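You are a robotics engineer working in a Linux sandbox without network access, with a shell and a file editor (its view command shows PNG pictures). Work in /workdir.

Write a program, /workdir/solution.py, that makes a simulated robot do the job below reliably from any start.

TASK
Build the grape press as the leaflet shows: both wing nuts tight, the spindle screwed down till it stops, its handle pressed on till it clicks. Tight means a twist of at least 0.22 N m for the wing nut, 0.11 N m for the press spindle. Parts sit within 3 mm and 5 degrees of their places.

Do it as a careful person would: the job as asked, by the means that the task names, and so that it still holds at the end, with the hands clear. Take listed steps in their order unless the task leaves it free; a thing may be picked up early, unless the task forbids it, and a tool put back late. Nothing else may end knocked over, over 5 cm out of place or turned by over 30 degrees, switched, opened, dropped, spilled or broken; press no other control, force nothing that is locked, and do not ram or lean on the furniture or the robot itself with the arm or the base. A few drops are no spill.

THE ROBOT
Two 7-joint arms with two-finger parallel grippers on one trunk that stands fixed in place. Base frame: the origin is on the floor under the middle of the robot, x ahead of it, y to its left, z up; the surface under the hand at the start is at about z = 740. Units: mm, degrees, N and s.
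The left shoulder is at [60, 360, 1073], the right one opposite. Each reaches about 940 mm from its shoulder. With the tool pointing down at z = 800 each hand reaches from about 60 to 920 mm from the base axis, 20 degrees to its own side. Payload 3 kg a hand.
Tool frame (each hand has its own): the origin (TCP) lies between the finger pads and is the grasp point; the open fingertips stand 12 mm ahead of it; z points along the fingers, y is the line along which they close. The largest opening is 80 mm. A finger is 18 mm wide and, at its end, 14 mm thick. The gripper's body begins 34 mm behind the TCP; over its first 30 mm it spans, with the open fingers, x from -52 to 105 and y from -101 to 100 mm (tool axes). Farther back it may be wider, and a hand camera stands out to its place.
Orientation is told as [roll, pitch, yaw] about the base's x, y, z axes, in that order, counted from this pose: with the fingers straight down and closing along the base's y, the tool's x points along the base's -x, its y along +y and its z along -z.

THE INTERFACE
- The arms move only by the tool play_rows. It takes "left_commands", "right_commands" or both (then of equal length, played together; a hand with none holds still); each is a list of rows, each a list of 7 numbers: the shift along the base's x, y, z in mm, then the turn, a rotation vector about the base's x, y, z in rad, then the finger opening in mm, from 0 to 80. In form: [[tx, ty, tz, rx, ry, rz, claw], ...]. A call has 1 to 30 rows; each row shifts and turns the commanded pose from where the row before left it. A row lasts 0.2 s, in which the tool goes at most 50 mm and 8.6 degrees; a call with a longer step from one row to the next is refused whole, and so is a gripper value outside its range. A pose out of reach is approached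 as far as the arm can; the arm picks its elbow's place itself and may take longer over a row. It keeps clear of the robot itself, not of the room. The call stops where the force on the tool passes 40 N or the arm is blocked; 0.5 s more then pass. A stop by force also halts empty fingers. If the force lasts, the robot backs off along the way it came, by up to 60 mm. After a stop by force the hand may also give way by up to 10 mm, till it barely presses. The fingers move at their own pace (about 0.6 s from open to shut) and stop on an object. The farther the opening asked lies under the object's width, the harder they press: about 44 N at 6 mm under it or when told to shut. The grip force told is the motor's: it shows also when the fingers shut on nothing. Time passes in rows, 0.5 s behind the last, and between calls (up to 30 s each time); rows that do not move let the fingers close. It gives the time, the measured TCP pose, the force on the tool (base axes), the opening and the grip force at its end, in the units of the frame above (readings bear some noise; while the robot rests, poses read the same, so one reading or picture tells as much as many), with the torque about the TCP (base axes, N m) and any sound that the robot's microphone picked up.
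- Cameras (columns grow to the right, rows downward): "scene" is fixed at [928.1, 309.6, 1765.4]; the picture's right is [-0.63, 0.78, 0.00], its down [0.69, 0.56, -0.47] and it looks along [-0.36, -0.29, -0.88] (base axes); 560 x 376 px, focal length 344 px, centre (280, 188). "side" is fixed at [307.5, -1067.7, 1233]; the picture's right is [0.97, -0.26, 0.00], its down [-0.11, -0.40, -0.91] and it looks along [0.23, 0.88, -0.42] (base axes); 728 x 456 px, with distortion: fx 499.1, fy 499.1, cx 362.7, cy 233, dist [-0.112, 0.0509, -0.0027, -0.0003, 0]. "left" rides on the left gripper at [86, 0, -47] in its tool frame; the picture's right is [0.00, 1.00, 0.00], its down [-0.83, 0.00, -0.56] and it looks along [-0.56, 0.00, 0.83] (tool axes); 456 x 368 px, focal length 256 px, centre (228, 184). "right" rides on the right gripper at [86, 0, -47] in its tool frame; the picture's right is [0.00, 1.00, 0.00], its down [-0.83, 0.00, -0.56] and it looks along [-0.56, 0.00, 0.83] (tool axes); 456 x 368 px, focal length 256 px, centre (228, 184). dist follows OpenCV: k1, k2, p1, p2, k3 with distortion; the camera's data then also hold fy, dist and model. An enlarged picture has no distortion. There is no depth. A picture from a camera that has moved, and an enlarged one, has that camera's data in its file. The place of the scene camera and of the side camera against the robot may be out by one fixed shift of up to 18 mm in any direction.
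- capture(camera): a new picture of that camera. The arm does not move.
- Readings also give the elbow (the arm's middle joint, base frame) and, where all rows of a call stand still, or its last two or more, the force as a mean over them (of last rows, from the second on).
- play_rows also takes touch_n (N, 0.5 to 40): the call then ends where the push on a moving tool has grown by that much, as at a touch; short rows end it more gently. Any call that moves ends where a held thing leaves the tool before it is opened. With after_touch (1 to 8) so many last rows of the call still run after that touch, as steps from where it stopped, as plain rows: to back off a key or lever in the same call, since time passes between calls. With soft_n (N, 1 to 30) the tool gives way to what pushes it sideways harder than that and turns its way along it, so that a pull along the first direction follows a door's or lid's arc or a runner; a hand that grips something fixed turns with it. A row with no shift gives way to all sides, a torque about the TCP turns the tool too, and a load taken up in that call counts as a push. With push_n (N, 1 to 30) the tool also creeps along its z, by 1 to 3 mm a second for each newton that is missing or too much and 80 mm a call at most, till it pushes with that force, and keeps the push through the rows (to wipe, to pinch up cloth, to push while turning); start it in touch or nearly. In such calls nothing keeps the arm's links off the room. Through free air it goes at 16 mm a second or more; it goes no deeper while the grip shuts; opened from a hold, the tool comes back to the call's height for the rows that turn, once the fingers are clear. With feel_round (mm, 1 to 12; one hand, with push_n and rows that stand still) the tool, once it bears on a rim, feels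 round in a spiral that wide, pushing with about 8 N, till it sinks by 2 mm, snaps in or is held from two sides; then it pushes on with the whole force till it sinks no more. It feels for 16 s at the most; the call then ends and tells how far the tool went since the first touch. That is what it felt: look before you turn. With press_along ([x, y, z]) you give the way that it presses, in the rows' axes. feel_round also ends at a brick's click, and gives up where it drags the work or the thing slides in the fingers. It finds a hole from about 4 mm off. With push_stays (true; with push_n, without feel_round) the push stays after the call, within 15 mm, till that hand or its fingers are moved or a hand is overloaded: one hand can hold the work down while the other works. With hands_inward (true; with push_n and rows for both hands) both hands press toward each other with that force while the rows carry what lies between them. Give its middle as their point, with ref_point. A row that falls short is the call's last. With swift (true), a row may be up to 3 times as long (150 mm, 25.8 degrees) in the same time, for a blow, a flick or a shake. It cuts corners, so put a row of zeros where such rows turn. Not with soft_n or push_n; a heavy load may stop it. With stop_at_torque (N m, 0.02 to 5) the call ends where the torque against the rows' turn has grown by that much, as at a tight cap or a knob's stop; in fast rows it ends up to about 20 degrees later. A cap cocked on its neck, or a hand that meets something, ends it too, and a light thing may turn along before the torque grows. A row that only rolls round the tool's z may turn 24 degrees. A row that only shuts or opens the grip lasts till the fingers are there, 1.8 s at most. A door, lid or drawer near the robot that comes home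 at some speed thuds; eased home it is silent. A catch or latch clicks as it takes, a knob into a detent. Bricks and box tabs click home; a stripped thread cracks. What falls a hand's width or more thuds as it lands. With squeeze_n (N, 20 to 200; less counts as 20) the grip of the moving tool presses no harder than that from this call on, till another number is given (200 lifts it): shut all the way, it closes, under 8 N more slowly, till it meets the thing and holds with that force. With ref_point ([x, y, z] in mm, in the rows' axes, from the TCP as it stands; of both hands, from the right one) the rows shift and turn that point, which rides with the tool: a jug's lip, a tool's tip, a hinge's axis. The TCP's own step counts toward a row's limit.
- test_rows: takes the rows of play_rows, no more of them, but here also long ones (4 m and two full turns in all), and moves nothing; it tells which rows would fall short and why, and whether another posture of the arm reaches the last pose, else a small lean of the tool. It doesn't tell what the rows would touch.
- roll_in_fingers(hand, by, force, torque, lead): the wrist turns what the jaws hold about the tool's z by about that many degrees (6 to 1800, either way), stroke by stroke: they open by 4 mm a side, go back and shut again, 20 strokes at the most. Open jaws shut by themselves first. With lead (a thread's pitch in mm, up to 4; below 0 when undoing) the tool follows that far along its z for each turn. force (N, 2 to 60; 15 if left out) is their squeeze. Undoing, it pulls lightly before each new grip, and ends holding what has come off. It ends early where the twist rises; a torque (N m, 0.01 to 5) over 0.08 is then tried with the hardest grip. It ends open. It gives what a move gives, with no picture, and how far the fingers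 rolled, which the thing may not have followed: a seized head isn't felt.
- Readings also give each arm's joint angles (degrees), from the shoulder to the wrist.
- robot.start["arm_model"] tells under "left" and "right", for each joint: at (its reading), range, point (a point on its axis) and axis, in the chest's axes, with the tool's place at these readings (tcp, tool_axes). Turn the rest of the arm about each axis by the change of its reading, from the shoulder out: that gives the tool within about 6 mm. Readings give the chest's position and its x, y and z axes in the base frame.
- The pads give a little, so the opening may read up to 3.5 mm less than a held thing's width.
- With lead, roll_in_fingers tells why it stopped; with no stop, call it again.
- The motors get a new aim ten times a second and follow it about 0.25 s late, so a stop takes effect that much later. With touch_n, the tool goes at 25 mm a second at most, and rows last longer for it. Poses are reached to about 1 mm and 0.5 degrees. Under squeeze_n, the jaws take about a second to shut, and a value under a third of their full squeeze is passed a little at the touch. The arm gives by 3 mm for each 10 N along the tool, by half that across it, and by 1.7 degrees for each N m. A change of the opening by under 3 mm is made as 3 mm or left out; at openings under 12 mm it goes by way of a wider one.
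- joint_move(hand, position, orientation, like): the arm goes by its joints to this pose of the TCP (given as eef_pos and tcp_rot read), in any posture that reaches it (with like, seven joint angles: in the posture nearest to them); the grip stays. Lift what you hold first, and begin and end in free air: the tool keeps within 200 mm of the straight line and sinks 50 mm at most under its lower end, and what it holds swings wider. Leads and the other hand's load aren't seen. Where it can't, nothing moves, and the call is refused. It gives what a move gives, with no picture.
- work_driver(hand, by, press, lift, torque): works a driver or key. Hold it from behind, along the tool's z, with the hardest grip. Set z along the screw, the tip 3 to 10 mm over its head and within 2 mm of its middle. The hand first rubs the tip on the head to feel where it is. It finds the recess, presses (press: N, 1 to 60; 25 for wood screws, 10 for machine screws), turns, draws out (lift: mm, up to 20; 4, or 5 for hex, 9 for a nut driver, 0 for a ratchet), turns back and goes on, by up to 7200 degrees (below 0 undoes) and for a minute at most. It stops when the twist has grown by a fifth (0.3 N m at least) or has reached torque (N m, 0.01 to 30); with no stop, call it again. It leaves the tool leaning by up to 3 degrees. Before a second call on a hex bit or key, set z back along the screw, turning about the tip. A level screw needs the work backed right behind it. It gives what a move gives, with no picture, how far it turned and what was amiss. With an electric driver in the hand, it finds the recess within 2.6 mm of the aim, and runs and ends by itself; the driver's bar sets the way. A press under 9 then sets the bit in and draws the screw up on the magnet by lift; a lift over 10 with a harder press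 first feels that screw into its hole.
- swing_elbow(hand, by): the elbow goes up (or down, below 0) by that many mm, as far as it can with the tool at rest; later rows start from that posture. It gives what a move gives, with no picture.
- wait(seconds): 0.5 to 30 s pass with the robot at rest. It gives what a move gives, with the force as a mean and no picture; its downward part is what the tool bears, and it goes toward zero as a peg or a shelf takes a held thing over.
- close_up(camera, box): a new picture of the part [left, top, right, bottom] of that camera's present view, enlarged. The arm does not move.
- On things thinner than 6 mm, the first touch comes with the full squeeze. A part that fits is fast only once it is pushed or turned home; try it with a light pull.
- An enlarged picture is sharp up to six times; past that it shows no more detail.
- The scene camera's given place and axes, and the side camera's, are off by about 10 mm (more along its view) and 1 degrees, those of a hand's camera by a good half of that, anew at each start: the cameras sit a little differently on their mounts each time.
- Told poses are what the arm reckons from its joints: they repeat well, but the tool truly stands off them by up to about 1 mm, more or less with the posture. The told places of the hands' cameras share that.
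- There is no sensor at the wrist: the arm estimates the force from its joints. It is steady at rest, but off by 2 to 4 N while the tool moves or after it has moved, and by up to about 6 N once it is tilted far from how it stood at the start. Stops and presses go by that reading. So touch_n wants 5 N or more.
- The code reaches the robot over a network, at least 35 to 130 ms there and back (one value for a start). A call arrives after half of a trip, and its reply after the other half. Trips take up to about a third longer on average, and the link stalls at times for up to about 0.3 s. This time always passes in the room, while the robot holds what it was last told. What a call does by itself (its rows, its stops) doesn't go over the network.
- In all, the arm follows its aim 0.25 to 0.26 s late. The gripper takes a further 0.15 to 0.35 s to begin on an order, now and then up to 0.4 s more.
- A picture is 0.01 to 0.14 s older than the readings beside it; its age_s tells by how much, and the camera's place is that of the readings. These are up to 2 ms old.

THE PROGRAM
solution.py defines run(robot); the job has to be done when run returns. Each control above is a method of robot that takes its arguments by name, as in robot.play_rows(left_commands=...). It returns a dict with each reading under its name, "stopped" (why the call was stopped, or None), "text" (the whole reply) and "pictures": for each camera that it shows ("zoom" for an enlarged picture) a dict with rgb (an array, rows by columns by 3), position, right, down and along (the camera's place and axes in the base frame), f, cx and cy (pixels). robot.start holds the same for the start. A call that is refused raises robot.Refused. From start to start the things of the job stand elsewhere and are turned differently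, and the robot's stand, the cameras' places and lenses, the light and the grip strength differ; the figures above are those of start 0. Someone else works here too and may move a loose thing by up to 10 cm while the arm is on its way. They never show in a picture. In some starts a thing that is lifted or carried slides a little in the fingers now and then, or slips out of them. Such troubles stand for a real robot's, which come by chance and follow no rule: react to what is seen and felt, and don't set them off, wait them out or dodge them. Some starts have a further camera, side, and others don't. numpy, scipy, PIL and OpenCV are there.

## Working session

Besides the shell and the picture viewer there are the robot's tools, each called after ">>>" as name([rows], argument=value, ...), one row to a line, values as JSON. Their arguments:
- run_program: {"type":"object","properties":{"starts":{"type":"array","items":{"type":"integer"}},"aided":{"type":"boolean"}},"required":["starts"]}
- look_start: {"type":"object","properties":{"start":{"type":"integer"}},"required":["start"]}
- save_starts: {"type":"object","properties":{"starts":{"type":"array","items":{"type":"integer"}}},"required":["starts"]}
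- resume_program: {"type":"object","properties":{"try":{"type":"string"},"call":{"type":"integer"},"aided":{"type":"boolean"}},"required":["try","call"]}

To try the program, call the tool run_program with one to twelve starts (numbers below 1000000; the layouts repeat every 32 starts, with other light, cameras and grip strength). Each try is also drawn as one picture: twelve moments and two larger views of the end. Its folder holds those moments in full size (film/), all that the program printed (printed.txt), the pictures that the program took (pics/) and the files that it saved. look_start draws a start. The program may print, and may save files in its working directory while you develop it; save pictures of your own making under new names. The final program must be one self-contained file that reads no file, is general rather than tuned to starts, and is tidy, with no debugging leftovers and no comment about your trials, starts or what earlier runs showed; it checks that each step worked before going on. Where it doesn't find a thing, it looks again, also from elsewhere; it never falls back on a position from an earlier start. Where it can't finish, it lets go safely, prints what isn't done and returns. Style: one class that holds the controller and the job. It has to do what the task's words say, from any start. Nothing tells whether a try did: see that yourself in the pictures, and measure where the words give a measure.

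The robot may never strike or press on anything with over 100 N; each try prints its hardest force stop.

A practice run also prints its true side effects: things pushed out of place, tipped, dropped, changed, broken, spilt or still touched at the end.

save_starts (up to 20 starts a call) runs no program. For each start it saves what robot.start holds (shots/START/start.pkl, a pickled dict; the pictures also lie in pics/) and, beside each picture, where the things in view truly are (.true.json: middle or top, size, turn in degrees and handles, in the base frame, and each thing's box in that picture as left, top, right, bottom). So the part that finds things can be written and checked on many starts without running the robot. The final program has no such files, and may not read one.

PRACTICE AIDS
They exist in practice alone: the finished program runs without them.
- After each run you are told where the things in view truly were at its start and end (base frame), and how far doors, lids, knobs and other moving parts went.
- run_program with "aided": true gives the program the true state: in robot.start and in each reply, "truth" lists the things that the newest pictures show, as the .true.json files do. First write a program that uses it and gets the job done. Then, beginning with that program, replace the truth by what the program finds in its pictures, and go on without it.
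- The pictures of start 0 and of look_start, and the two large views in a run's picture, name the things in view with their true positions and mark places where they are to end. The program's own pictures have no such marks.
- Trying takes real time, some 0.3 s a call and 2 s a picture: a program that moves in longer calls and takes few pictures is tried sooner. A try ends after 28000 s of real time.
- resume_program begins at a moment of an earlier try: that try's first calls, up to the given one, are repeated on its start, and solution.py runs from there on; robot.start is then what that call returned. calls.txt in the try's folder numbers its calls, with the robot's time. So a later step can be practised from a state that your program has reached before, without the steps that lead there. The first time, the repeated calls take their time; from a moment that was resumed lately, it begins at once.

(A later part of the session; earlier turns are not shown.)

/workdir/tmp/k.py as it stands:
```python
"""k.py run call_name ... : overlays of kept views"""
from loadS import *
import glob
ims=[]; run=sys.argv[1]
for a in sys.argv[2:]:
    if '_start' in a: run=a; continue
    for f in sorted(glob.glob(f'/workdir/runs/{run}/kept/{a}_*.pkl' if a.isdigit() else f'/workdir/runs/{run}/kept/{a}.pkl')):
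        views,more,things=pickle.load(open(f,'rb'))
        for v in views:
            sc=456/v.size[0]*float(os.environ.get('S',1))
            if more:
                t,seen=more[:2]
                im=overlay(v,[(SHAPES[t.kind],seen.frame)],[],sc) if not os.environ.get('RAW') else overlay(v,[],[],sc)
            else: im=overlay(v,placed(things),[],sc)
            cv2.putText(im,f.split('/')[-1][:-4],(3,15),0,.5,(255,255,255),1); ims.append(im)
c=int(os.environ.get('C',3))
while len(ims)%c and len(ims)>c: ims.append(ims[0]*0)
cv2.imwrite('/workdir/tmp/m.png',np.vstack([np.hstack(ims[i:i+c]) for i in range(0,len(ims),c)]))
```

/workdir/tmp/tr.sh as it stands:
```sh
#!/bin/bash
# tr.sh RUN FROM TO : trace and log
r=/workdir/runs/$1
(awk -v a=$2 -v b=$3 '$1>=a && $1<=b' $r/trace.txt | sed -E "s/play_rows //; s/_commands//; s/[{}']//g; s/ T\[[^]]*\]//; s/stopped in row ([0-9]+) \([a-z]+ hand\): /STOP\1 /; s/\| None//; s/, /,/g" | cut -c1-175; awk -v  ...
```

```bash
cd /workdir; tmp/tr.sh 026_start32 500 566
```

```text
500.5   >> 500 692 hold nut 0.70 len 164 d[-0.3 -0.6 -0.1|0.1 -0.1 0.2] gap 37.2
501 694.7 left: 10 | [637.7,-198.4,951.0] [0.2,7.8,-179.7] F[-0.4,-2.8,-0.3] gap 37.2 J[23,64,49,51,-50,75,-119] 
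502 695.5 left: 1,touch_n: 8 | [637.2,-198.9,948.1] [0.2,7.8,-179.6] F[-0.5,-3.0,0.3] gap 37.2 J[23,64,48,51,-50,75,-119] 
503 696.5 left: 2 | [637.2,-198.9,948.1] [0.2,7.8,-179.6] F[-0.5,-3.0,0.3] gap 37.2 J[23,64,48,51,-50,75,-119] 
505.5   >> 505 696 hold nut 0.58 len 164 d[-0.0 -0.1 -0.1|0.0 0.0 -0.2] gap 37.2
507.5   >> 507 696 seat base 0.59 len 896 d[-0.4 0.7 1.0|0.0 0.0 0.2]
508 697.9 left: 1 | [637.6,-198.8,949.0] [0.2,7.8,-179.6] F[-0.7,-2.6,-0.3] gap 37.2 J[23,64,48,51,-50,75,-119] 
509 699.2 left: 2,touch_n: 14 | [637.7,-198.4,938.3] [0.3,7.9,-179.6] F[-3.3,-0.4,11.5] gap 37.2 J[22,64,48,52,-50,74,-118] 
509.5   >> 509 699 put nut d[0.6 -0.3 3.7|-0.2 -0.3 0.2] F [-3.3 -0.4 11.5]
510 703.5 left: 3,push_n: 14,feel_round: 3,press_along: [0,0,-1] | [637.1,-197.9,933.3] [0.4,8.1,-179.6] F[0.4,-3.2,2.0] gap 37.0 J[22,64,48,54,-50,72,-118] | STOP3 it sank an
512.5   >> 512 704 hold nut 0.60 len 162 d[-0.3 -0.1 -0.4|0.0 -0.1 -0.1] gap 37.0
512.5   >> 512 704 FELT nut left -0.9 d[-0.0 0.2 -1.3|-0.3 -0.5 0.2] F [ 0.4 -3.2  2. ]
513 706.5 left: 10,stop_at_torque: 0.5 | [637.2,-197.8,933.1] [0.4,8.1,130.6] F[-0.6,-1.5,3.5] gap 37.0 J[16,66,54,58,-51,69,-168] 
514 707.3 left: 1 | [637.2,-197.8,933.1] [0.4,8.1,130.5] F[-0.1,-1.5,1.6] gap 37.2 J[16,65,54,58,-51,69,-168] 
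515 708.5 left: 1 | [637.2,-197.8,933.0] [0.4,8.1,130.5] F[-0.4,-1.0,0.9] gap 47.2 J[16,66,54,58,-51,69,-168] 
516 710.1 left: 5 | [637.1,-197.9,961.3] [0.4,8.1,130.5] F[0.8,-1.4,0.0] gap 47.2 J[17,64,55,56,-49,71,-169] 
518.5   >> 518 710 seated nut 0.78 len 167 d[0.1 0.9 0.0|-0.0 0.0 -0.1]
518.5   >> 518 710 MOUNTED nut
519 717.1 left: 30 | [465.9,621.6,1086.2] [2.5,-0.4,-58.9] F[1.9,-0.6,-0.8] gap 47.2 J[-81,-19,45,131,16,61,-104] 
520 720.0 left: 11 | [249.8,679.8,1129.1] [0.2,-0.1,0.2] F[1.2,-0.5,2.0] gap 47.2 J[-97,-40,31,142,20,75,-77] 
521 726.2 right: 27 | [636.5,-198.1,959.3] [-0.1,-0.1,40.3] F[-0.6,-0.7,1.1] gap 46.6 J[41,18,-27,115,10,50,-31] 
523.5   >> 523 726 screw nut right 0.71 d[-0.1 -0.4 -0.2|0.0 0.0 -0.2]
524 727.2 right: 1 | [636.5,-198.1,959.3] [-0.1,-0.1,40.3] F[-0.5,-0.7,1.1] gap 46.6 J[41,18,-27,115,10,50,-31] 
525 728.9 right: 3,touch_n: 8 | [636.3,-198.5,933.5] [-0.1,-0.1,40.3] F[-0.5,-0.2,1.3] gap 46.6 J[40,20,-26,116,12,47,-32] 
526 730.8 right: 1 | [636.5,-198.9,933.3] [-0.2,-0.1,40.3] F[0.6,-1.8,1.4] gap 15.4 J[40,20,-26,116,12,47,-32] 
527 732.6 right: 6,stop_at_torque: 0.43000000000000005 | [636.7,-197.6,933.3] [-0.1,-0.1,-37.2] F[0.3,2.4,3.7] gap 15.4 J[52,23,-38,115,19,48,40] 
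528 733.8 right: 1 | [636.1,-198.6,931.8] [-0.1,-0.1,-37.2] F[-0.9,0.7,1.2] gap 47.5 J[52,23,-38,115,19,48,40] 
528.5   >> 528 734 TROUBLE row 1 steps farther than a row can; nothing moved @screw_home>call
529 735.7 right: 3,touch_n: 25 | [636.2,-198.6,960.2] [-0.1,-0.1,-37.2] F[-0.7,0.2,-1.6] gap 47.5 J[53,20,-39,114,16,51,42] 
530 739.5 right: 11 | [636.2,-152.4,1043.9] [0.4,15.3,-89.8] F[-0.3,-0.4,-0.2] gap 80.0 J[58,14,-44,110,29,59,89] 
536 744.7 right: 20 | [596.4,-222.3,1043.5] [0.0,15.1,30.1] F[-0.2,0.4,0.1] gap 80.0 J[48,13,-35,106,3,78,-18] 
542 748.5 right: 13 | [636.6,-356.7,998.8] [0.1,-9.8,90.4] F[-1.5,0.6,0.5] gap 80.0 J[28,11,-32,117,19,56,-104] 
548 752.3 right: 13 | [676.9,-222.0,1043.7] [0.1,14.9,150.1] F[0.3,-0.6,1.3] gap 80.0 J[39,12,-26,112,-7,47,-131] 
554 756.1 right: 13 | [773.0,-120.3,999.2] [-0.1,-9.9,-149.7] F[-0.7,1.0,0.8] gap 80.0 J[23,57,-10,39,6,94,-193] 
560 763.3 right: 27 | [637.6,-197.9,959.6] [0.1,0.2,40.7] F[0.9,0.1,0.4] gap 46.9 J[56,22,-43,114,18,52,-37] 
562.5   >> 562 763 screw nut right 0.42 d[0.1 -0.2 -0.3|0.0 0.0 -4.2]
563 764.4 right: 1 | [637.3,-198.3,959.4] [0.1,0.2,36.8] F[0.6,0.0,1.0] gap 46.9 J[56,22,-43,114,19,52,-34] 
564 766.0 right: 3,touch_n: 8 | [637.7,-198.8,932.8] [0.1,0.3,36.8] F[-0.4,-0.5,1.2] gap 46.9 J[54,24,-41,115,21,49,-35] 
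565 767.8 right: 1 | [637.3,-198.4,932.9] [0.1,0.3,36.8] F[-0.9,-0.1,1.0] gap 36.3 J[54,24,-41,115,21,49,-35] 
565.5   >> 565 768 TROUBLE the fingers missed the nut @screw_home>step
566 769.3 right: 1 | [637.3,-198.4,932.9] [0.1,0.3,36.8] F[-0.3,-0.6,1.1] gap 45.3 J[54,24,-41,115,21,49,-35] 
```

```bash
cd /workdir && cat runs/027_start33/printed.txt | cut -c1-220 | head -60; tmp/tr.sh 026_start33 615 632; tmp/tr.sh 026_start33 724 731
```

```text
refused it found no way there; nothing moved
jm 4.9 [ 499.7  299.5 1100.2] [  0.2   0.1 -20.1] [ 126.   35. -126.  133.   29.   72.  -36.] [  32.1  206.9 1360.1]
sw 6.2 [ 499.9  299.9 1100.1] [  0.1   0.2 -20.1] [ 144.   25. -141.  134.   17.   67.  -26.] [  28.   272.9 1386.1]

easy [  8. -19.  -0. 135.  -0.  65. -12.]
jm2 11.4 [ 500.   300.4 1099.9] [ -0.1  -0.1 -20. ] [  8. -19.  -1. 135.  -0.  64. -12.] [  34.  365. 1399.]
jm 13.9 [ 300.1  660.3 1110.2] [ -0.1  -0.2 -20. ] [ 36. -81. -55. 137. -57. 106. -20.] [-147.   593.  1170.9]
sw 16.6 [ 300.   659.7 1109.8] [  0.   0. -20.] [-45. -31.  -6. 143.  -3.  68. -69.] [ -11.   301.1 1386.1]
-0.0001, 1.0]]
easy [-51. -31.  -0. 143.  -0.  68. -71.]
jm2 17.6 [ 300.1  659.6 1110.2] [  0.   0. -20.] [-51. -31.   0. 143.   0.  68. -71.] [   3.1  289.  1386.9]
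jm 21.9 [ 680.    99.8 1100. ] [  0.    0.3 -19.7] [ 74.  48. -78.  82.  46.  87. -21.] [ 204.9  147.  1273.8]
sw 23.7 [ 679.9  100.6 1099.5] [ -0.1   0.  -20.1] [ 51.  25. -35.  85.  15.  75.  -6.] [ 220.   239.  1329.9]
 0.0002, 1.0]]
easy [23. 21.  0. 85.  0. 73.  3.]
jm2 25.7 [ 680.3   99.9 1100.2] [  0.    0.2 -20. ] [23. 22. -0. 85.  0. 74.  3.] [ 237.9  285.  1336.1]
615.5   >> 615 790 hold sleeve 0.72 len 144 d[0.0 -0.4 0.0|0.1 0.1 -0.0] gap 20.9
617.5   >> 617 790 seat base 0.74 len 690 d[-0.3 0.2 -0.1|0.0 0.0 -0.0]
618 791.6 right: 1 | [536.1,196.6,963.3] [0.1,-15.0,15.1] F[-0.6,-0.7,1.4] gap 20.9 J[76,36,-30,92,12,44,30] 
619 795.1 right: 7,touch_n: 14 | [535.4,196.8,893.4] [0.1,-15.0,15.1] F[-1.4,0.9,1.1] gap 20.9 J[74,42,-27,93,14,37,29] 
619.5   >> 619 795 put sleeve d[0.1 -0.4 -1.0|0.0 -0.0 0.1] F [-1.4  0.9  1.1]
620 796.1 right: 1 | [535.7,196.6,893.4] [0.1,-15.0,15.1] F[-0.5,-0.6,1.8] gap 32.0 J[74,42,-27,93,14,37,29] 
621 798.1 right: 7 | [535.5,196.5,944.8] [0.1,-15.0,15.1] F[0.1,-0.6,-0.2] gap 32.0 J[75,38,-28,92,12,42,30] 
623.5   >> 623 798 seated sleeve 0.67 len 162 d[-0.1 1.0 -0.2|-0.0 -0.1 0.0]
623.5   >> 623 798 MOUNTED sleeve
623.5   >> 623 798 plan beam (356.8 -155.6 740.0 y-86.1 t0.0) left lean 0 slide [0. 0. 0.] w34 /0 to (536.8 99.3 890.5 y-90.0 t0.0) cost 2
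624 805.4 right: 30 | [440.0,-614.9,1084.2] [-3.3,-1.2,4.0] F[0.7,-0.4,-0.8] gap 32.0 J[26,-31,-53,135,-30,65,-15] 
625 808.0 right: 10 | [251.0,-680.4,1127.0] [0.0,-0.1,0.2] F[1.8,-0.8,0.4] gap 32.0 J[4,-55,-48,140,-37,85,-25] 
626 815.1 left: 30 | [474.0,-19.4,944.2] [0.4,0.1,-73.1] F[-0.3,-0.7,0.4] gap 49.9 J[151,-45,-101,120,-52,62,3] 
627 817.1 left: 9 | [405.0,-109.9,869.7] [0.0,-0.1,-81.0] F[-0.7,0.4,0.6] gap 49.9 J[164,-88,-91,114,-88,88,17] 
627.5   >> 627 817 TROUBLE the arm fell short @move_part>glide
628 817.9 left: 1,touch_n: 25 | [405.0,-109.8,869.8] [0.0,-0.1,-81.1] F[-0.8,0.4,0.5] gap 49.9 J[164,-88,-91,114,-88,88,17] 
628.5   >> 628 818 plan beam (356.8 -155.6 740.0 y-86.1 t0.0) right lean 0 slide [0. 0. 0.] w34 /0 to (536.8 99.3 890.5 y-90.0 t0.0) cost 8
629 825.5 left: 30 | [296.9,663.9,1113.5] [0.1,-0.4,-5.4] F[1.1,0.6,-0.3] gap 49.9 J[37,-82,-55,136,-58,107,-5] 
630 826.8 left: 3 | [249.3,679.8,1130.4] [0.1,-0.4,-0.3] F[0.3,-0.8,0.7] gap 49.9 J[29,-83,-52,136,-56,109,-6] 
631 832.8 right: 24 | [356.0,-156.0,811.8] [0.0,-0.1,93.6] F[0.2,-0.4,1.0] gap 49.9 J[89,10,-47,161,32,14,-82] 
632.5   >> 632 833 confirm beam 0.50 d[-0.0 -0.1 0.0|0.0 0.0 0.0] far 0.50 d[-0.0 -0.1 0.0|0.0 0.0 0.0]
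724 949.8 left: 1 | [536.8,0.6,932.0] [0.0,0.2,149.0] F[0.0,0.3,-0.5] gap 47.4 J[149,-76,-90,110,-77,85,-132] 
724.5   >> 724 950 TROUBLE row 1 steps farther than a row can; nothing moved @screw_home>call
725 951.6 left: 3,touch_n: 25 | [535.4,2.1,959.2] [0.0,0.1,149.5] F[-0.5,0.3,1.0] gap 47.4 J[148,-74,-87,110,-74,87,-132] 
726 953.6 left: 9 | [571.2,-52.7,974.8] [-1.1,-4.3,137.4] F[0.2,-1.3,-0.2] gap 80.0 J[164,-73,-90,90,-72,94,-149] 
726.5   >> 726 954 TROUBLE the arm fell short @look_round>glide
727 954.5 left: 1,touch_n: 25 | [571.4,-52.5,974.8] [-1.1,-4.2,137.5] F[0.2,-1.2,-0.3] gap 80.0 J[164,-73,-90,90,-72,94,-149] 
728 961.0 left: 27 | [536.6,1.2,950.8] [-0.1,0.4,-50.2] F[0.1,-0.3,-0.1] gap 46.9 J[149,-59,-97,111,-62,74,24] 
730.5   >> 730 961 screw nut left 0.37 d[-1.1 0.2 -1.4|0.0 0.0 1.7]
731 962.1 left: 1 | [535.5,0.7,950.8] [-0.1,0.4,-48.7] F[-1.2,0.7,0.6] gap 46.9 J[149,-59,-97,111,-62,74,25] 
```

```bash
cd /workdir && cat tmp/st.py; python tmp/st.py 026 025 2>&1 | head -60; grep -h "inspect" runs/026*/log.txt | cut -d' ' -f3- | sort -k2,2 -k3,3n | cut -c1-130
```

```text
import glob,re,sys,collections,numpy as np
D=collections.defaultdict(list)
for f in [f for p in sys.argv[1:] for f in glob.glob(f'/workdir/runs/{p}*/log.txt')]:
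    for l in open(f):
        m=re.match(r'\d+ \d+ (confirm|inspect|hold|seated|seat|height|screw) (\w+) (?:left |right )?([\d.]+)',l)
        if m: D[m[1],m[2]].append(float(m[3]))
for k in sorted(D): v=np.sort(D[k]); print(*k,len(v),v[:6],'med',np.median(v).round(2))
confirm beam 12 [0.34 0.43 0.44 0.44 0.46 0.48] med 0.48
confirm handle 4 [0.69 0.69 0.7  0.71] med 0.7
confirm hoop 11 [0.66 0.77 0.78 0.81 0.84 0.87] med 0.87
confirm nut 22 [0.29 0.3  0.31 0.36 0.64 0.67] med 0.7
confirm ram 13 [0.38 0.49 0.52 0.54 0.56 0.57] med 0.58
confirm sleeve 30 [0.51 0.55 0.59 0.6  0.61 0.61] med 0.66
confirm spindle 12 [0.12 0.24 0.31 0.42 0.43 0.45] med 0.46
confirm stave 125 [0.19 0.27 0.28 0.33 0.38 0.4 ] med 0.66
hold beam 26 [0.66 0.68 0.69 0.69 0.7  0.7 ] med 0.74
hold handle 4 [0.48 0.52 0.53 0.54] med 0.52
hold hoop 23 [0.29 0.5  0.54 0.57 0.66 0.73] med 0.79
hold nut 29 [0.49 0.53 0.56 0.58 0.59 0.6 ] med 0.72
hold ram 24 [0.43 0.51 0.52 0.52 0.54 0.56] med 0.61
hold sleeve 48 [0.59 0.59 0.6  0.62 0.63 0.63] med 0.68
hold spindle 10 [0.23 0.26 0.47 0.56 0.56 0.57] med 0.56
hold stave 220 [0.23 0.27 0.34 0.44 0.48 0.5 ] med 0.78
inspect beam 4 [0.63 0.68 0.73 0.75] med 0.7
inspect hoop 5 [0.76 0.77 0.78 0.79 0.83] med 0.78
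inspect nut 9 [0.36 0.36 0.36 0.68 0.69 0.72] med 0.69
inspect sleeve 8 [0.53 0.57 0.57 0.59 0.6  0.6 ] med 0.6
inspect spindle 10 [0.2  0.22 0.24 0.4  0.44 0.45] med 0.44
inspect stave 30 [0.53 0.54 0.54 0.55 0.6  0.61] med 0.7
screw nut 187 [0.12 0.12 0.12 0.12 0.13 0.13] med 0.34
seat base 152 [0.   0.   0.14 0.3  0.49 0.51] med 0.68
seated beam 9 [0.65 0.68 0.69 0.69 0.69 0.69] med 0.69
seated hoop 11 [0.43 0.55 0.56 0.67 0.7  0.79] med 0.79
seated nut 9 [0.65 0.67 0.72 0.76 0.76 0.76] med 0.76
seated ram 11 [0.53 0.54 0.59 0.61 0.63 0.63] med 0.63
seated sleeve 21 [0.61 0.61 0.66 0.66 0.67 0.67] med 0.68
seated stave 87 [0.44 0.46 0.49 0.5  0.5  0.51] med 0.68
inspect beam 0.63 (536.7 -238.0 738.2 y-81.7 t0.4) -> (536.5 -238.5 739.5 y-81.7 t0.3) 3 free
inspect beam 0.68 (511.1 -319.3 738.5 y-90.0 t0.1) -> (511.4 -319.7 738.7 y-90.0 t0.2) 3 free
inspect beam 0.73 (409.0 -167.8 738.4 y-101.4 t0.3) -> (409.4 -168.2 739.0 y-101.5 t0.4) 3 free
inspect beam 0.75 (521.2 -267.1 739.0 y66.2 t0.1) -> (520.8 -266.4 739.0 y66.2 t0.2) 3 free
inspect hoop 0.76 (706.7 -119.7 738.6 y173.3 t0.2) -> (706.4 -120.2 739.1 y173.3 t0.2) 3 free
inspect hoop 0.78 (688.4 -269.8 738.4 y29.7 t0.2) -> (688.8 -270.0 738.9 y29.7 t0.2) 3 free
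inspect hoop 0.79 (673.4 -88.7 738.4 y117.1 t0.1) -> (673.5 -89.1 738.8 y117.1 t0.0) 3 free
inspect hoop 0.83 (761.3 -160.2 738.8 y79.3 t0.2) -> (761.0 -159.8 738.5 y79.2 t0.2) 3 free
inspect nut 0.36 (525.1 -570.3 740.0 y138.7 t0.0) -> (525.3 -570.4 740.0 y139.6 t0.0) 3 
inspect nut 0.36 (525.3 -570.4 740.0 y139.6 t0.0) -> (525.7 -570.8 740.0 y141.2 t0.0) 3 
inspect nut 0.36 (525.7 -570.3 740.0 y150.0 t0.0) -> (525.1 -570.3 740.0 y138.7 t0.0) 3 
inspect nut 0.68 (346.0 -6.8 738.8 y-50.4 t0.2) -> (346.3 -7.0 739.3 y-50.5 t0.1) 3 free
inspect nut 0.69 (803.4 -249.8 738.3 y98.9 t0.4) -> (802.9 -250.1 739.7 y99.2 t0.3) 3 free
inspect nut 0.72 (500.2 -92.8 738.6 y-56.1 t0.0) -> (500.6 -93.2 739.4 y-56.2 t0.1) 3 free
inspect nut 0.74 (635.4 -133.4 738.6 y51.6 t0.4) -> (634.9 -132.8 738.3 y51.5 t0.1) 3 free
inspect nut 0.76 (525.6 -570.3 738.8 y73.9 t0.5) -> (525.9 -570.5 739.4 y73.9 t0.2) 3 free
inspect nut 0.77 (880.8 -120.6 738.0 y122.5 t0.4) -> (880.5 -121.0 739.3 y122.8 t0.2) 3 free
inspect sleeve 0.57 (405.9 251.0 750.1 y-0.0 t90.0) -> (406.5 251.3 749.8 y-0.4 t90.2) 3 free
inspect sleeve 0.57 (448.2 235.6 751.4 y-0.7 t90.0) -> (448.2 235.6 750.1 y-0.0 t90.0) 3 free
inspect sleeve 0.59 (406.5 251.3 749.8 y-0.4 t90.2) -> (406.7 250.5 749.8 y-0.5 t89.7) 3 free
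inspect sleeve 0.60 (632.4 -113.3 751.4 y-23.4 t90.0) -> (633.0 -113.8 749.4 y-23.2 t89.9) 3 free
inspect sleeve 0.60 (834.1 -93.0 738.5 y0.0 t1.6) -> (834.6 -92.9 739.3 y0.4 t0.0) 3 free
inspect sleeve 0.66 (603.0 -323.4 738.1 y-0.0 t2.2) -> (604.5 -323.8 739.7 y1.3 t0.2) 3 free
inspect sleeve 0.69 (936.3 -365.2 737.3 y0.0 t0.8) -> (936.2 -365.2 739.2 y-0.6 t0.6) 3 free
inspect spindle 0.20 (762.0 84.9 742.6 y-88.1 t82.3) -> (757.0 78.9 746.0 y-87.8 t83.2) 3 free
inspect spindle 0.22 (606.3 -487.7 746.6 y97.5 t83.4) -> (614.8 -488.1 746.6 y98.4 t83.4) 3 
inspect spindle 0.24 (765.1 85.1 746.7 y-84.2 t83.4) -> (764.1 81.7 746.7 y-90.2 t83.4) 3 
inspect spindle 0.40 (450.1 -358.5 768.5 y-10.7 t102.4) -> (450.4 -358.1 767.4 y-11.2 t102.5) 3 free
inspect spindle 0.44 (617.0 -357.8 746.6 y-112.5 t83.4) -> (603.8 -356.1 740.9 y-100.8 t81.2) 3 free
inspect spindle 0.45 (646.2 -317.1 746.6 y-175.2 t83.4) -> (647.7 -317.3 746.7 y-175.3 t83.4) 3 
inspect spindle 0.45 (808.1 -55.1 746.6 y144.7 t83.4) -> (809.6 -54.7 746.7 y144.8 t83.4) 3 
inspect spindle 0.52 (737.9 74.8 743.8 y-87.7 t82.1) -> (738.5 76.3 742.6 y-88.1 t82.3) 3 free
inspect spindle 0.56 (741.9 76.2 746.6 y-84.6 t83.4) -> (741.6 76.6 746.7 y-84.2 t83.4) 3 
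inspect stave 0.53 (478.9 202.7 813.4 y82.8 t134.2) -> (478.8 203.1 814.1 y82.9 t134.4) 3 free
inspect stave 0.54 (478.7 202.9 813.4 y82.8 t134.2) -> (478.7 203.1 814.0 y82.9 t134.4) 3 free
inspect stave 0.54 (478.9 203.1 813.9 y82.8 t134.3) -> (479.0 203.3 814.1 y82.9 t134.4) 3 free
inspect stave 0.55 (478.8 203.0 813.4 y82.8 t134.3) -> (478.8 203.2 814.2 y82.9 t134.4) 3 free
inspect stave 0.62 (360.5 91.4 738.7 y-168.5 t0.1) -> (360.5 91.6 739.0 y-168.9 t0.1) 3 free
inspect stave 0.63 (360.5 91.6 739.0 y-168.9 t0.1) -> (360.5 91.5 739.4 y-168.6 t0.1) 3 free
inspect stave 0.64 (609.2 264.5 751.8 y142.1 t0.1) -> (609.7 264.9 751.9 y142.0 t0.1) 3 free
inspect stave 0.65 (601.4 537.9 747.0 y59.8 t90.0) -> (601.5 538.2 747.0 y59.8 t90.0) 3 
inspect stave 0.66 (612.2 431.7 751.6 y16.6 t0.1) -> (612.6 431.8 752.2 y16.5 t0.1) 3 free
inspect stave 0.70 (776.8 64.0 739.0 y26.1 t0.2) -> (776.7 63.7 739.4 y25.8 t0.1) 3 free
inspect stave 0.71 (472.3 592.0 747.0 y59.9 t90.0) -> (472.4 591.6 747.0 y59.9 t90.0) 3 
inspect stave 0.71 (486.4 263.6 754.2 y-97.3 t45.7) -> (486.0 260.1 757.8 y-97.1 t45.7) 3 free
inspect stave 0.71 (726.7 429.0 740.0 y0.0 t0.0) -> (727.5 429.3 740.0 y-0.1 t0.0) 3 
inspect stave 0.72 (794.6 354.1 740.0 y0.0 t0.0) -> (794.6 358.9 740.0 y-0.4 t0.0) 3 
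inspect stave 0.73 (496.6 340.6 755.0 y-99.1 t90.0) -> (496.4 340.2 754.1 y-99.0 t90.3) 3 free
inspect stave 0.73 (496.6 340.7 755.0 y-99.0 t90.0) -> (496.5 340.2 755.0 y-99.0 t90.0) 3 
inspect stave 0.73 (600.8 540.7 747.0 y58.3 t90.0) -> (600.9 540.6 747.0 y58.2 t90.0) 3 
inspect stave 0.73 (637.9 161.0 747.0 y4.5 t90.0) -> (638.2 160.1 747.0 y4.4 t90.0) 3 
inspect stave 0.77 (511.8 185.2 747.0 y3.6 t90.0) -> (512.4 185.3 747.0 y3.6 t90.0) 3 
inspect stave 0.78 (429.4 46.7 738.6 y8.7 t0.1) -> (429.4 47.1 738.5 y8.6 t0.1) 3 free
inspect stave 0.78 (793.7 330.1 747.0 y89.9 t90.0) -> (793.3 330.0 747.0 y89.8 t90.0) 3 
inspect stave 0.79 (796.8 198.8 747.0 y119.2 t90.0) -> (797.2 199.3 747.0 y119.2 t90.0) 3 
inspect stave 0.80 (532.7 188.9 747.0 y13.6 t90.0) -> (533.1 189.0 747.0 y13.6 t90.0) 3 
```

```bash
cd /workdir && awk '$1>=425 && $1<=470 || $1>=555 && $1<=700' runs/026_start37/log.txt | cut -c1-170; cd tmp && python k.py 026_start37 445 $(grep -h "inspect nut 0.36" ../runs/026_start37/log.txt | head -1 | cut -d' ' -f1)
```

```text
429 550 hold spindle 0.58 len 225 d[0.2 0.5 0.1|-0.1 -0.2 0.1] gap 25.7
436 556 confirm spindle 0.12 d[-0.1 -0.1 0.0|-0.0 -0.0 0.1] far 0.17 d[8.9 1.3 0.0|0.0 0.0 8.1]
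445 570 inspect spindle 0.22 (606.3 -487.7 746.6 y97.5 t83.4) -> (614.8 -488.1 746.6 y98.4 t83.4) 3 
445 570 TROUBLE the spindle is not where it was @move_part>confirm
555 694 seat base 0.59 len 851 d[-0.1 -0.3 -0.8|0.0 0.0 0.0]
557 698 put sleeve d[0.2 0.3 0.5|0.2 0.2 -0.1] F [ 0.8  1.5 -0.7]
561 701 seated sleeve 0.76 len 158 d[-0.1 0.4 -0.2|-0.0 0.1 0.0]
561 701 MOUNTED sleeve
561 701 plan beam (511.1 -319.3 738.5 y-90.0 t0.1) right lean 0 slide [0. 0. 0.] w34 /0 to (686.7 -49.3 890.5 y90.0 t0.0) cost 3
569 717 inspect beam 0.68 (511.1 -319.3 738.5 y-90.0 t0.1) -> (511.4 -319.7 738.7 y-90.0 t0.2) 3 free
569 717 plan beam (511.4 -319.7 738.7 y-90.0 t0.2) right lean 0 slide [0. 0. 0.] w34 /0 to (686.7 -49.3 890.5 y90.0 t0.0) cost 3
571 720 confirm beam 0.54 d[0.2 -0.4 0.1|0.1 0.2 0.0] far 0.54 d[0.1 -0.4 0.1|0.1 0.5 0.0]
576 729 hold beam 0.82 len 287 d[-0.9 -0.2 -0.0|0.1 -0.2 -0.1] gap 33.9
580 736 hold beam 0.74 len 287 d[-0.4 0.5 -0.3|0.0 -0.2 0.0] gap 33.9
581 736 seat base 0.78 len 91 d[-0.4 0.3 -0.1|0.0 0.0 0.1]
583 740 put beam d[0.6 0.1 -0.7|0.2 -0.2 -0.3] F [-1.7 -2.5  5.3]
587 743 seated beam 0.69 len 439 d[-0.0 0.3 -0.5|0.0 0.1 -0.2]
587 743 MOUNTED beam
587 743 plan nut (525.1 -570.3 740.0 y138.7 t0.0) right lean 0 slide [0. 0. 0.] w38 /0 to (686.6 -147.3 916.5 y75.0 t0.0) cost 1
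590 751 confirm nut 0.30 d[0.1 -0.5 0.0|0.0 0.0 -0.1] far 0.33 d[0.2 -0.5 0.0|0.0 0.0 -23.9]
599 766 inspect nut 0.36 (525.1 -570.3 740.0 y138.7 t0.0) -> (525.3 -570.4 740.0 y139.6 t0.0) 3 
599 766 plan nut (525.3 -570.4 740.0 y139.6 t0.0) right lean 0 slide [0. 0. 0.] w38 /0 to (686.6 -147.3 916.5 y75.0 t0.0) cost 1
602 774 confirm nut 0.29 d[-0.2 -0.5 0.0|0.0 0.0 0.3] far 0.33 d[-0.2 -0.5 0.0|0.0 0.0 -22.8]
604 778 TROUBLE the fingers missed the nut @move_part>move_part
636 802 plan nut (525.3 -570.4 740.0 y139.6 t0.0) right lean 0 slide [0. 0. 0.] w38 /0 to (686.6 -147.3 916.5 y-0.0 t0.0) cost 2
639 807 confirm nut 0.31 d[0.6 -0.3 0.0|0.0 0.0 -0.8] far 0.37 d[0.6 -0.4 0.0|0.0 0.0 -31.9]
648 820 inspect nut 0.36 (525.3 -570.4 740.0 y139.6 t0.0) -> (525.7 -570.8 740.0 y141.2 t0.0) 3 
648 820 TROUBLE the nut is not where it was @move_part>confirm
679 839 found nut (525.6 -570.3 738.8 y73.9 t0.5) 0.74 free
679 839 plan nut (525.6 -570.3 738.8 y73.9 t0.5) right lean 0 slide [0. 0. 0.] w38 /0 to (686.6 -147.3 916.5 y75.0 t0.0) cost 1
688 855 inspect nut 0.76 (525.6 -570.3 738.8 y73.9 t0.5) -> (525.9 -570.5 739.4 y73.9 t0.2) 3 free
688 855 plan nut (525.9 -570.5 739.4 y73.9 t0.2) right lean 0 slide [0. 0. 0.] w38 /0 to (686.6 -147.3 916.5 y75.0 t0.0) cost 1
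691 863 confirm nut 0.75 d[0.3 -0.2 -0.0|-0.2 0.0 -0.0] far 0.75 d[0.4 -0.3 -0.3|-0.2 0.1 -0.0]
697 870 hold nut 0.82 len 163 d[-0.4 -0.2 0.2|0.1 -0.0 -0.3] gap 37.0
```

View /workdir/tmp/m.png

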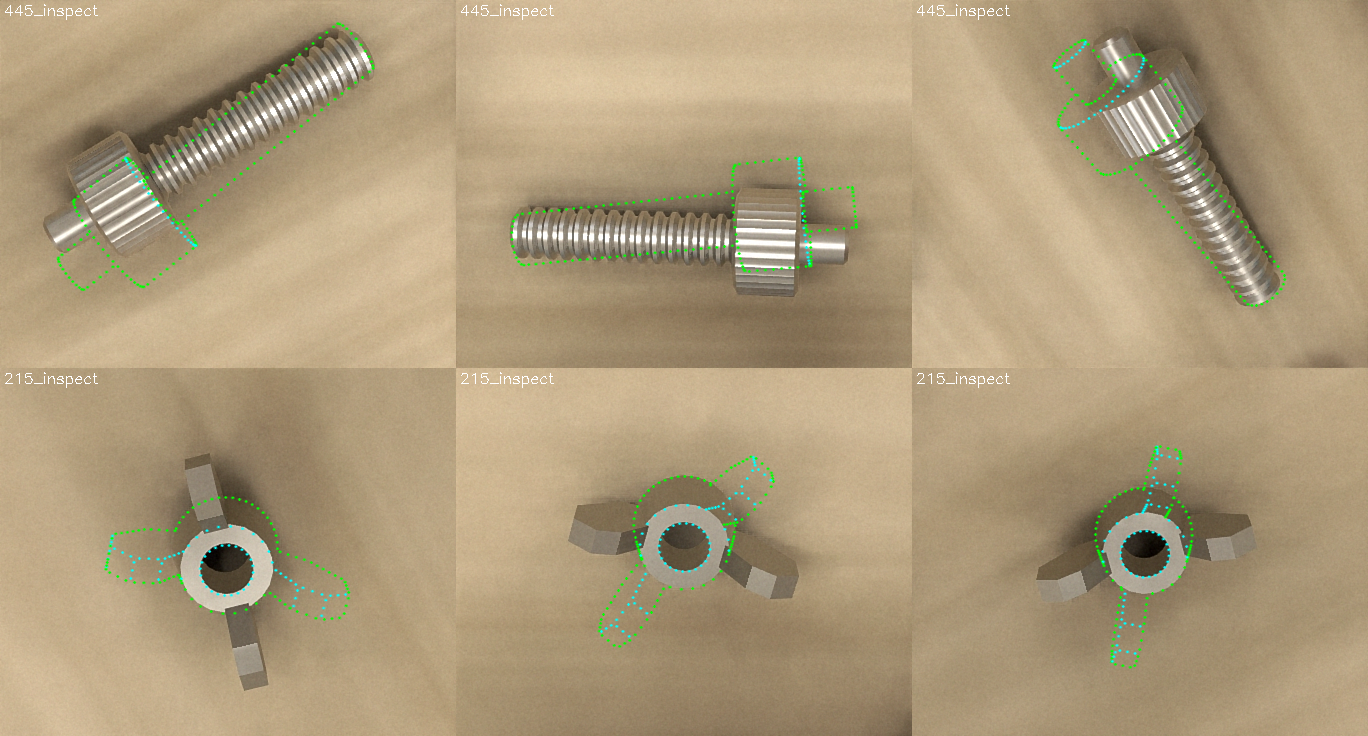

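```bash
cd /workdir && tmp/tr.sh 026_start34 660 692; grep -A3 "^== 670$" runs/026_start34/text.txt | cut -c1-600; tmp/tr.sh 026_start38 503 516; grep -A3 "^== 510$" runs/026_start38/text.txt | cut -c1-600;  tmp/tr.sh 026_start32 478 490;  grep -A3 "^== 485$" runs/026_start32/text.txt | cut -c1-600; grep -h "put beam" runs/02[56]*/log.txt
```

```text
660 898.8 right: 1 | [536.8,-237.5,754.0] [0.0,0.1,-81.6] F[1.1,-1.4,2.0] gap 33.8 J[19,29,-4,136,7,15,91] 
661 900.6 right: 3,touch_n: 16 | [536.8,-237.5,784.6] [0.0,0.1,-81.6] F[1.3,-1.9,-3.2] gap 33.8 J[20,24,-5,138,6,19,91] 
662 902.4 right: 6 | [536.5,-237.5,815.3] [0.2,0.1,-81.6] F[1.6,-1.4,-1.8] gap 33.8 J[21,19,-6,139,5,22,92] 
663.5   >> 663 902 hold beam 0.83 len 266 d[-0.7 0.7 0.6|-0.1 -0.3 0.1] gap 33.8
664 908.2 right: 24 | [638.8,99.1,949.8] [-0.2,0.0,89.9] F[1.1,-1.8,-2.5] gap 33.8 J[21,44,25,75,-19,65,-42] 
665 909.0 right: 1,touch_n: 8 | [638.8,99.4,947.1] [0.0,0.5,89.9] F[1.8,-1.3,0.0] gap 33.8 J[21,44,25,74,-19,65,-42] 
666 910.0 right: 2 | [638.8,99.4,947.3] [0.0,0.4,89.9] F[1.9,-1.3,0.1] gap 33.8 J[21,44,25,74,-19,65,-42] 
667.5   >> 667 910 hold beam 0.73 len 277 d[0.1 -0.4 -0.4|0.0 -0.2 -0.2] gap 33.8
668.5   >> 668 910 seat base 0.55 len 121 d[0.0 -0.0 -0.0|0.0 0.0 -0.1]
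669 911.0 right: 1 | [638.8,99.4,947.3] [0.0,0.4,89.9] F[1.8,-1.4,0.1] gap 33.8 J[21,44,25,74,-19,65,-42] 
670 912.6 right: 5,touch_n: 14 | [638.4,99.4,936.3] [0.1,0.5,90.0] F[0.6,-2.3,0.1] gap 33.8 J[22,45,24,75,-19,64,-42] | STOP3 the force on the tool changed by as much as was a
670.5   >> 670 913 put beam d[0.3 0.9 31.1|0.0 0.2 0.2] F [ 0.6 -2.3  0.1]
671 915.5 right: 3,push_n: 14,feel_round: 3,press_along: [0,0,-1] | [638.3,99.3,922.8] [-0.2,0.4,90.0] F[-0.2,-2.4,0.2] gap 33.8 J[22,46,24,76,-20,62,-42] | STOP3 it sank and 
672.5   >> 672 916 hold beam 0.70 len 279 d[0.2 -0.4 -0.3|-0.0 -0.3 -0.1] gap 33.8
672.5   >> 672 916 FELT beam left 17.9 d[0.2 0.8 17.6|0.1 -0.1 0.2] F [-0.2 -2.4  0.2]
672.5   >> 672 916 TROUBLE the beam does not go down to its seat @move_part>move_part
673 917.3 right: 3,touch_n: 25 | [638.2,99.8,949.0] [-0.2,0.4,90.0] F[1.1,-2.2,-3.3] gap 33.8 J[22,44,24,75,-19,65,-42] 
674 918.5 right: 3 | [637.9,98.8,947.7] [0.1,0.9,90.0] F[1.6,-0.8,-2.6] gap 33.8 J[22,44,24,74,-19,66,-42] 
675 919.3 right: 1,touch_n: 8 | [637.7,98.7,944.7] [0.1,0.9,90.0] F[1.6,0.0,-1.4] gap 33.8 J[22,44,24,75,-19,66,-42] 
676 920.3 right: 2 | [637.8,98.7,945.1] [0.1,0.9,90.0] F[1.7,0.1,-1.5] gap 33.8 J[22,44,24,75,-19,66,-42] 
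677.5   >> 677 920 hold beam 0.74 len 279 d[-0.1 0.2 -0.1|-0.0 -0.0 0.0] gap 33.8
678.5   >> 678 920 seat base 0.61 len 114 d[-0.1 0.2 0.0|0.0 0.0 -0.1]
679 921.3 right: 1 | [637.7,98.7,945.0] [0.1,0.9,90.0] F[1.7,0.0,-1.4] gap 33.8 J[22,44,24,75,-19,66,-42] 
680 923.7 right: 5,touch_n: 14 | [638.0,99.3,904.8] [0.0,0.6,90.0] F[-0.9,-2.6,4.0] gap 33.8 J[22,47,23,76,-20,61,-42] 
680.5   >> 680 924 put beam d[0.3 0.4 -0.0|0.3 0.1 0.2] F [-0.9 -2.6  4. ]
681 924.4 right: 1 | [638.0,99.3,904.8] [0.0,0.7,90.0] F[-0.2,-2.3,0.2] gap 33.8 J[22,47,23,76,-20,61,-42] 
682 925.4 right: 1 | [637.9,99.4,904.9] [-0.4,0.9,90.0] F[0.8,-1.4,-0.1] gap 42.8 J[22,47,23,76,-20,61,-41] 
683 927.2 right: 6 | [638.0,99.0,936.9] [-0.4,0.9,90.0] F[1.1,-2.0,-1.9] gap 42.8 J[22,45,24,75,-19,64,-42] 
684.5   >> 684 927 seated beam 0.65 len 421 d[0.3 0.3 -0.0|-0.0 0.3 0.1]
684.5   >> 684 927 MOUNTED beam
684.5   >> 684 927 plan nut (803.4 -249.8 738.3 y98.9 t0.4) right lean 0 slide [0. 0. 0.] w38 /0 to (637.6 2.0 916.5 y-0.1 t0.0) cost 0
685 933.0 right: 24 | [804.9,-247.9,876.1] [-0.2,15.1,-60.0] F[0.8,-0.7,-1.1] gap 42.8 J[5,56,0,61,14,71,60] 
688 937.9 right: 21 | [804.8,-244.5,876.0] [0.2,14.9,60.1] F[0.5,-2.6,-0.5] gap 42.8 J[8,60,7,52,-18,79,-43] 
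691 943.7 right: 25 | [801.4,-247.3,876.5] [0.1,14.8,-150.1] F[1.4,-1.2,-1.5] gap 42.8 J[-24,52,40,88,-37,40,-183] 
== 670
right joints allow a turn about the tool's z of: [180.0, -180.0]
stopped in row 3 (right hand): the force on the tool changed by as much as was asked; the commanded pose now lies on the row's line, as far along as the tool got
== 671
503.5   >> 503 742 hold beam 0.66 len 184 d[-0.1 0.0 0.1|0.0 -0.3 -0.1] gap 33.9
504 745.9 right: 17 | [435.5,-0.2,950.0] [0.1,0.0,89.9] F[0.9,1.2,-2.3] gap 33.9 J[62,5,-18,132,2,43,-48] 
505 746.7 right: 1,touch_n: 8 | [435.9,-0.3,946.9] [0.1,0.1,89.9] F[2.4,2.5,-0.9] gap 33.9 J[62,6,-18,132,2,43,-48] 
506 747.7 right: 2 | [435.9,-0.3,947.0] [0.1,0.1,90.0] F[2.4,2.4,-0.8] gap 33.9 J[62,6,-18,132,2,43,-48] 
507.5   >> 507 748 hold beam 0.75 len 184 d[0.1 -0.1 0.2|-0.1 0.1 -0.1] gap 33.9
508.5   >> 508 748 seat base 0.59 len 66 d[0.3 0.1 -0.0|0.0 0.0 -0.2]
509 748.9 right: 1 | [435.7,-0.3,947.6] [0.1,0.1,89.5] F[1.8,1.2,-1.0] gap 33.9 J[62,6,-18,132,2,43,-48] 
510 751.3 right: 5,touch_n: 14 | [436.4,0.5,915.5] [0.1,0.1,89.6] F[1.5,0.6,3.3] gap 33.9 J[61,9,-17,133,4,39,-49] | STOP5 the force on the tool changed by as much as was aske
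510.5   >> 510 751 put beam d[0.2 0.1 9.3|0.1 0.2 -0.1] F [1.5 0.6 3.3]
511 756.2 right: 3,push_n: 14,feel_round: 3,press_along: [0,0,-1] | [437.3,0.6,905.7] [0.0,-5.3,89.8] F[1.1,0.6,0.7] gap 33.9 J[58,9,-14,135,12,32,-56] | STOP3 it sank and bea
512.5   >> 512 756 hold beam 0.70 len 144 d[-0.1 -0.0 -0.5|-0.0 5.2 -0.1] gap 33.9
512.5   >> 512 756 FELT beam left 0.0 d[1.1 0.2 -0.5|5.5 0.0 0.1] F [1.1 0.6 0.7]
513 757.6 right: 1 | [437.3,0.6,905.7] [0.0,-5.3,89.8] F[1.7,0.7,-0.3] gap 42.8 J[58,9,-14,135,12,32,-56] 
514 759.5 right: 6 | [437.0,0.6,938.0] [0.0,-5.3,89.8] F[-0.6,0.9,0.5] gap 42.8 J[58,5,-15,135,9,37,-53] 
515.5   >> 515 760 seated beam 0.69 len 385 d[1.2 0.5 0.2|0.2 0.4 -0.1]
515.5   >> 515 760 MOUNTED beam
515.5   >> 515 760 plan nut (414.5 -207.3 740.0 y77.1 t0.0) right lean 0 slide [0. 0. 0.] w18 /0 to (435.9 98.1 916.5 y15.0 t0.0) cost 13
516 765.2 right: 15 | [414.3,-207.4,811.1] [-0.2,0.2,77.2] F[1.4,1.9,-0.9] gap 33.9 J[47,10,-21,158,13,14,-63] 
== 510
right joints allow a turn about the tool's z of: [170.0, -160.0]
stopped in row 5 (right hand): the force on the tool changed by as much as was asked; the commanded pose now lies on the row's line, as far along as the tool got
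== 511
478.5   >> 478 661 hold beam 0.83 len 179 d[-0.4 -0.6 -0.2|0.0 0.1 -0.1] gap 33.9
479 664.5 left: 11 | [636.8,-100.5,950.6] [0.0,-0.2,-90.0] F[1.4,-0.5,-1.6] gap 33.9 J[9,50,45,74,-35,69,-35] 
480 665.3 left: 1,touch_n: 8 | [636.9,-100.6,947.5] [0.0,-0.1,-90.0] F[1.4,-0.8,0.1] gap 33.9 J[9,51,45,74,-35,69,-35] 
481 666.3 left: 2 | [637.0,-100.6,947.8] [0.0,-0.1,-90.0] F[1.5,-0.9,0.0] gap 33.9 J[9,51,45,74,-35,69,-35] 
482.5   >> 482 666 hold beam 0.83 len 177 d[-0.2 -0.1 0.0|0.0 -0.0 0.0] gap 33.9
483.5   >> 483 666 seat base 0.00 len 15 d[0.0 0.0 0.0|0.0 0.0 0.0]
484 667.5 left: 1 | [637.0,-100.6,947.7] [0.0,-0.1,-90.0] F[1.5,-0.8,0.0] gap 33.9 J[9,51,45,74,-35,69,-35] 
485 669.6 left: 5,touch_n: 14 | [637.4,-100.8,924.5] [0.0,-0.1,-90.0] F[0.8,0.4,1.7] gap 33.9 J[9,52,43,75,-36,67,-34] | STOP5 the force on the tool changed by as much as was 
485.5   >> 485 670 put beam d[-0.4 -0.6 18.6|0.0 0.0 0.1] F [0.8 0.4 1.7]
486 674.6 left: 3,push_n: 14,feel_round: 3,press_along: [0,0,-1] | [638.2,-98.9,906.4] [-0.1,0.6,-90.0] F[1.4,-3.5,2.7] gap 33.9 J[10,53,42,75,-36,66,-34] | STOP3 it sank and 
487.5   >> 487 675 hold beam 0.86 len 178 d[-0.2 0.2 -0.2|0.0 -0.8 0.0] gap 33.9
487.5   >> 487 675 FELT beam left 0.7 d[0.4 1.3 0.5|0.7 0.1 0.1] F [ 1.4 -3.5  2.7]
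488 676.3 left: 1 | [638.2,-98.9,906.4] [-0.1,0.6,-90.0] F[1.6,-1.0,2.1] gap 42.9 J[10,53,42,75,-36,66,-34] 
489 678.1 left: 6 | [638.0,-99.1,936.3] [-0.1,0.6,-90.0] F[1.4,0.0,-0.6] gap 42.9 J[10,51,43,74,-35,69,-35] 
490.5   >> 490 678 seated beam 0.71 len 356 d[0.7 0.6 0.4|0.0 0.1 0.0]
490.5   >> 490 678 MOUNTED beam
490.5   >> 490 678 plan nut (476.1 -146.1 740.0 y-31.5 t0.0) left lean 8 slide [0. 0. 0.] w38 /8 to (637.0 -198.1 916.5 y-90.0 t0.0) cost 5
== 485
left joints allow a turn about the tool's z of: [180.0, -170.0]
stopped in row 5 (left hand): the force on the tool changed by as much as was asked; the commanded pose now lies on the row's line, as far along as the tool got
== 486
679 926 put beam d[-0.2 0.3 1.0|-0.1 -0.0 -0.0] F [ 3.3  3.4 -0.3]
485 670 put beam d[-0.4 -0.6 18.6|0.0 0.0 0.1] F [0.8 0.4 1.7]
644 850 put beam d[0.0 0.1 9.4|-0.2 -0.3 0.0] F [-0.2 -1.9  2.3]
670 913 put beam d[0.3 0.9 31.1|0.0 0.2 0.2] F [ 0.6 -2.3  0.1]
680 924 put beam d[0.3 0.4 -0.0|0.3 0.1 0.2] F [-0.9 -2.6  4. ]
727 1005 put beam d[-0.2 0.5 -0.1|0.5 -0.1 -0.0] F [-0.1 -1.1  4.9]
612 825 put beam d[-0.4 0.6 -1.3|0.1 -0.2 0.3] F [-0.3  1.7  2.2]
583 740 put beam d[0.6 0.1 -0.7|0.2 -0.2 -0.3] F [-1.7 -2.5  5.3]
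510 751 put beam d[0.2 0.1 9.3|0.1 0.2 -0.1] F [1.5 0.6 3.3]
715 977 put beam d[-0.1 -0.4 0.3|-0.3 0.0 0.1] F [-4.  -3.1  6.8]
```

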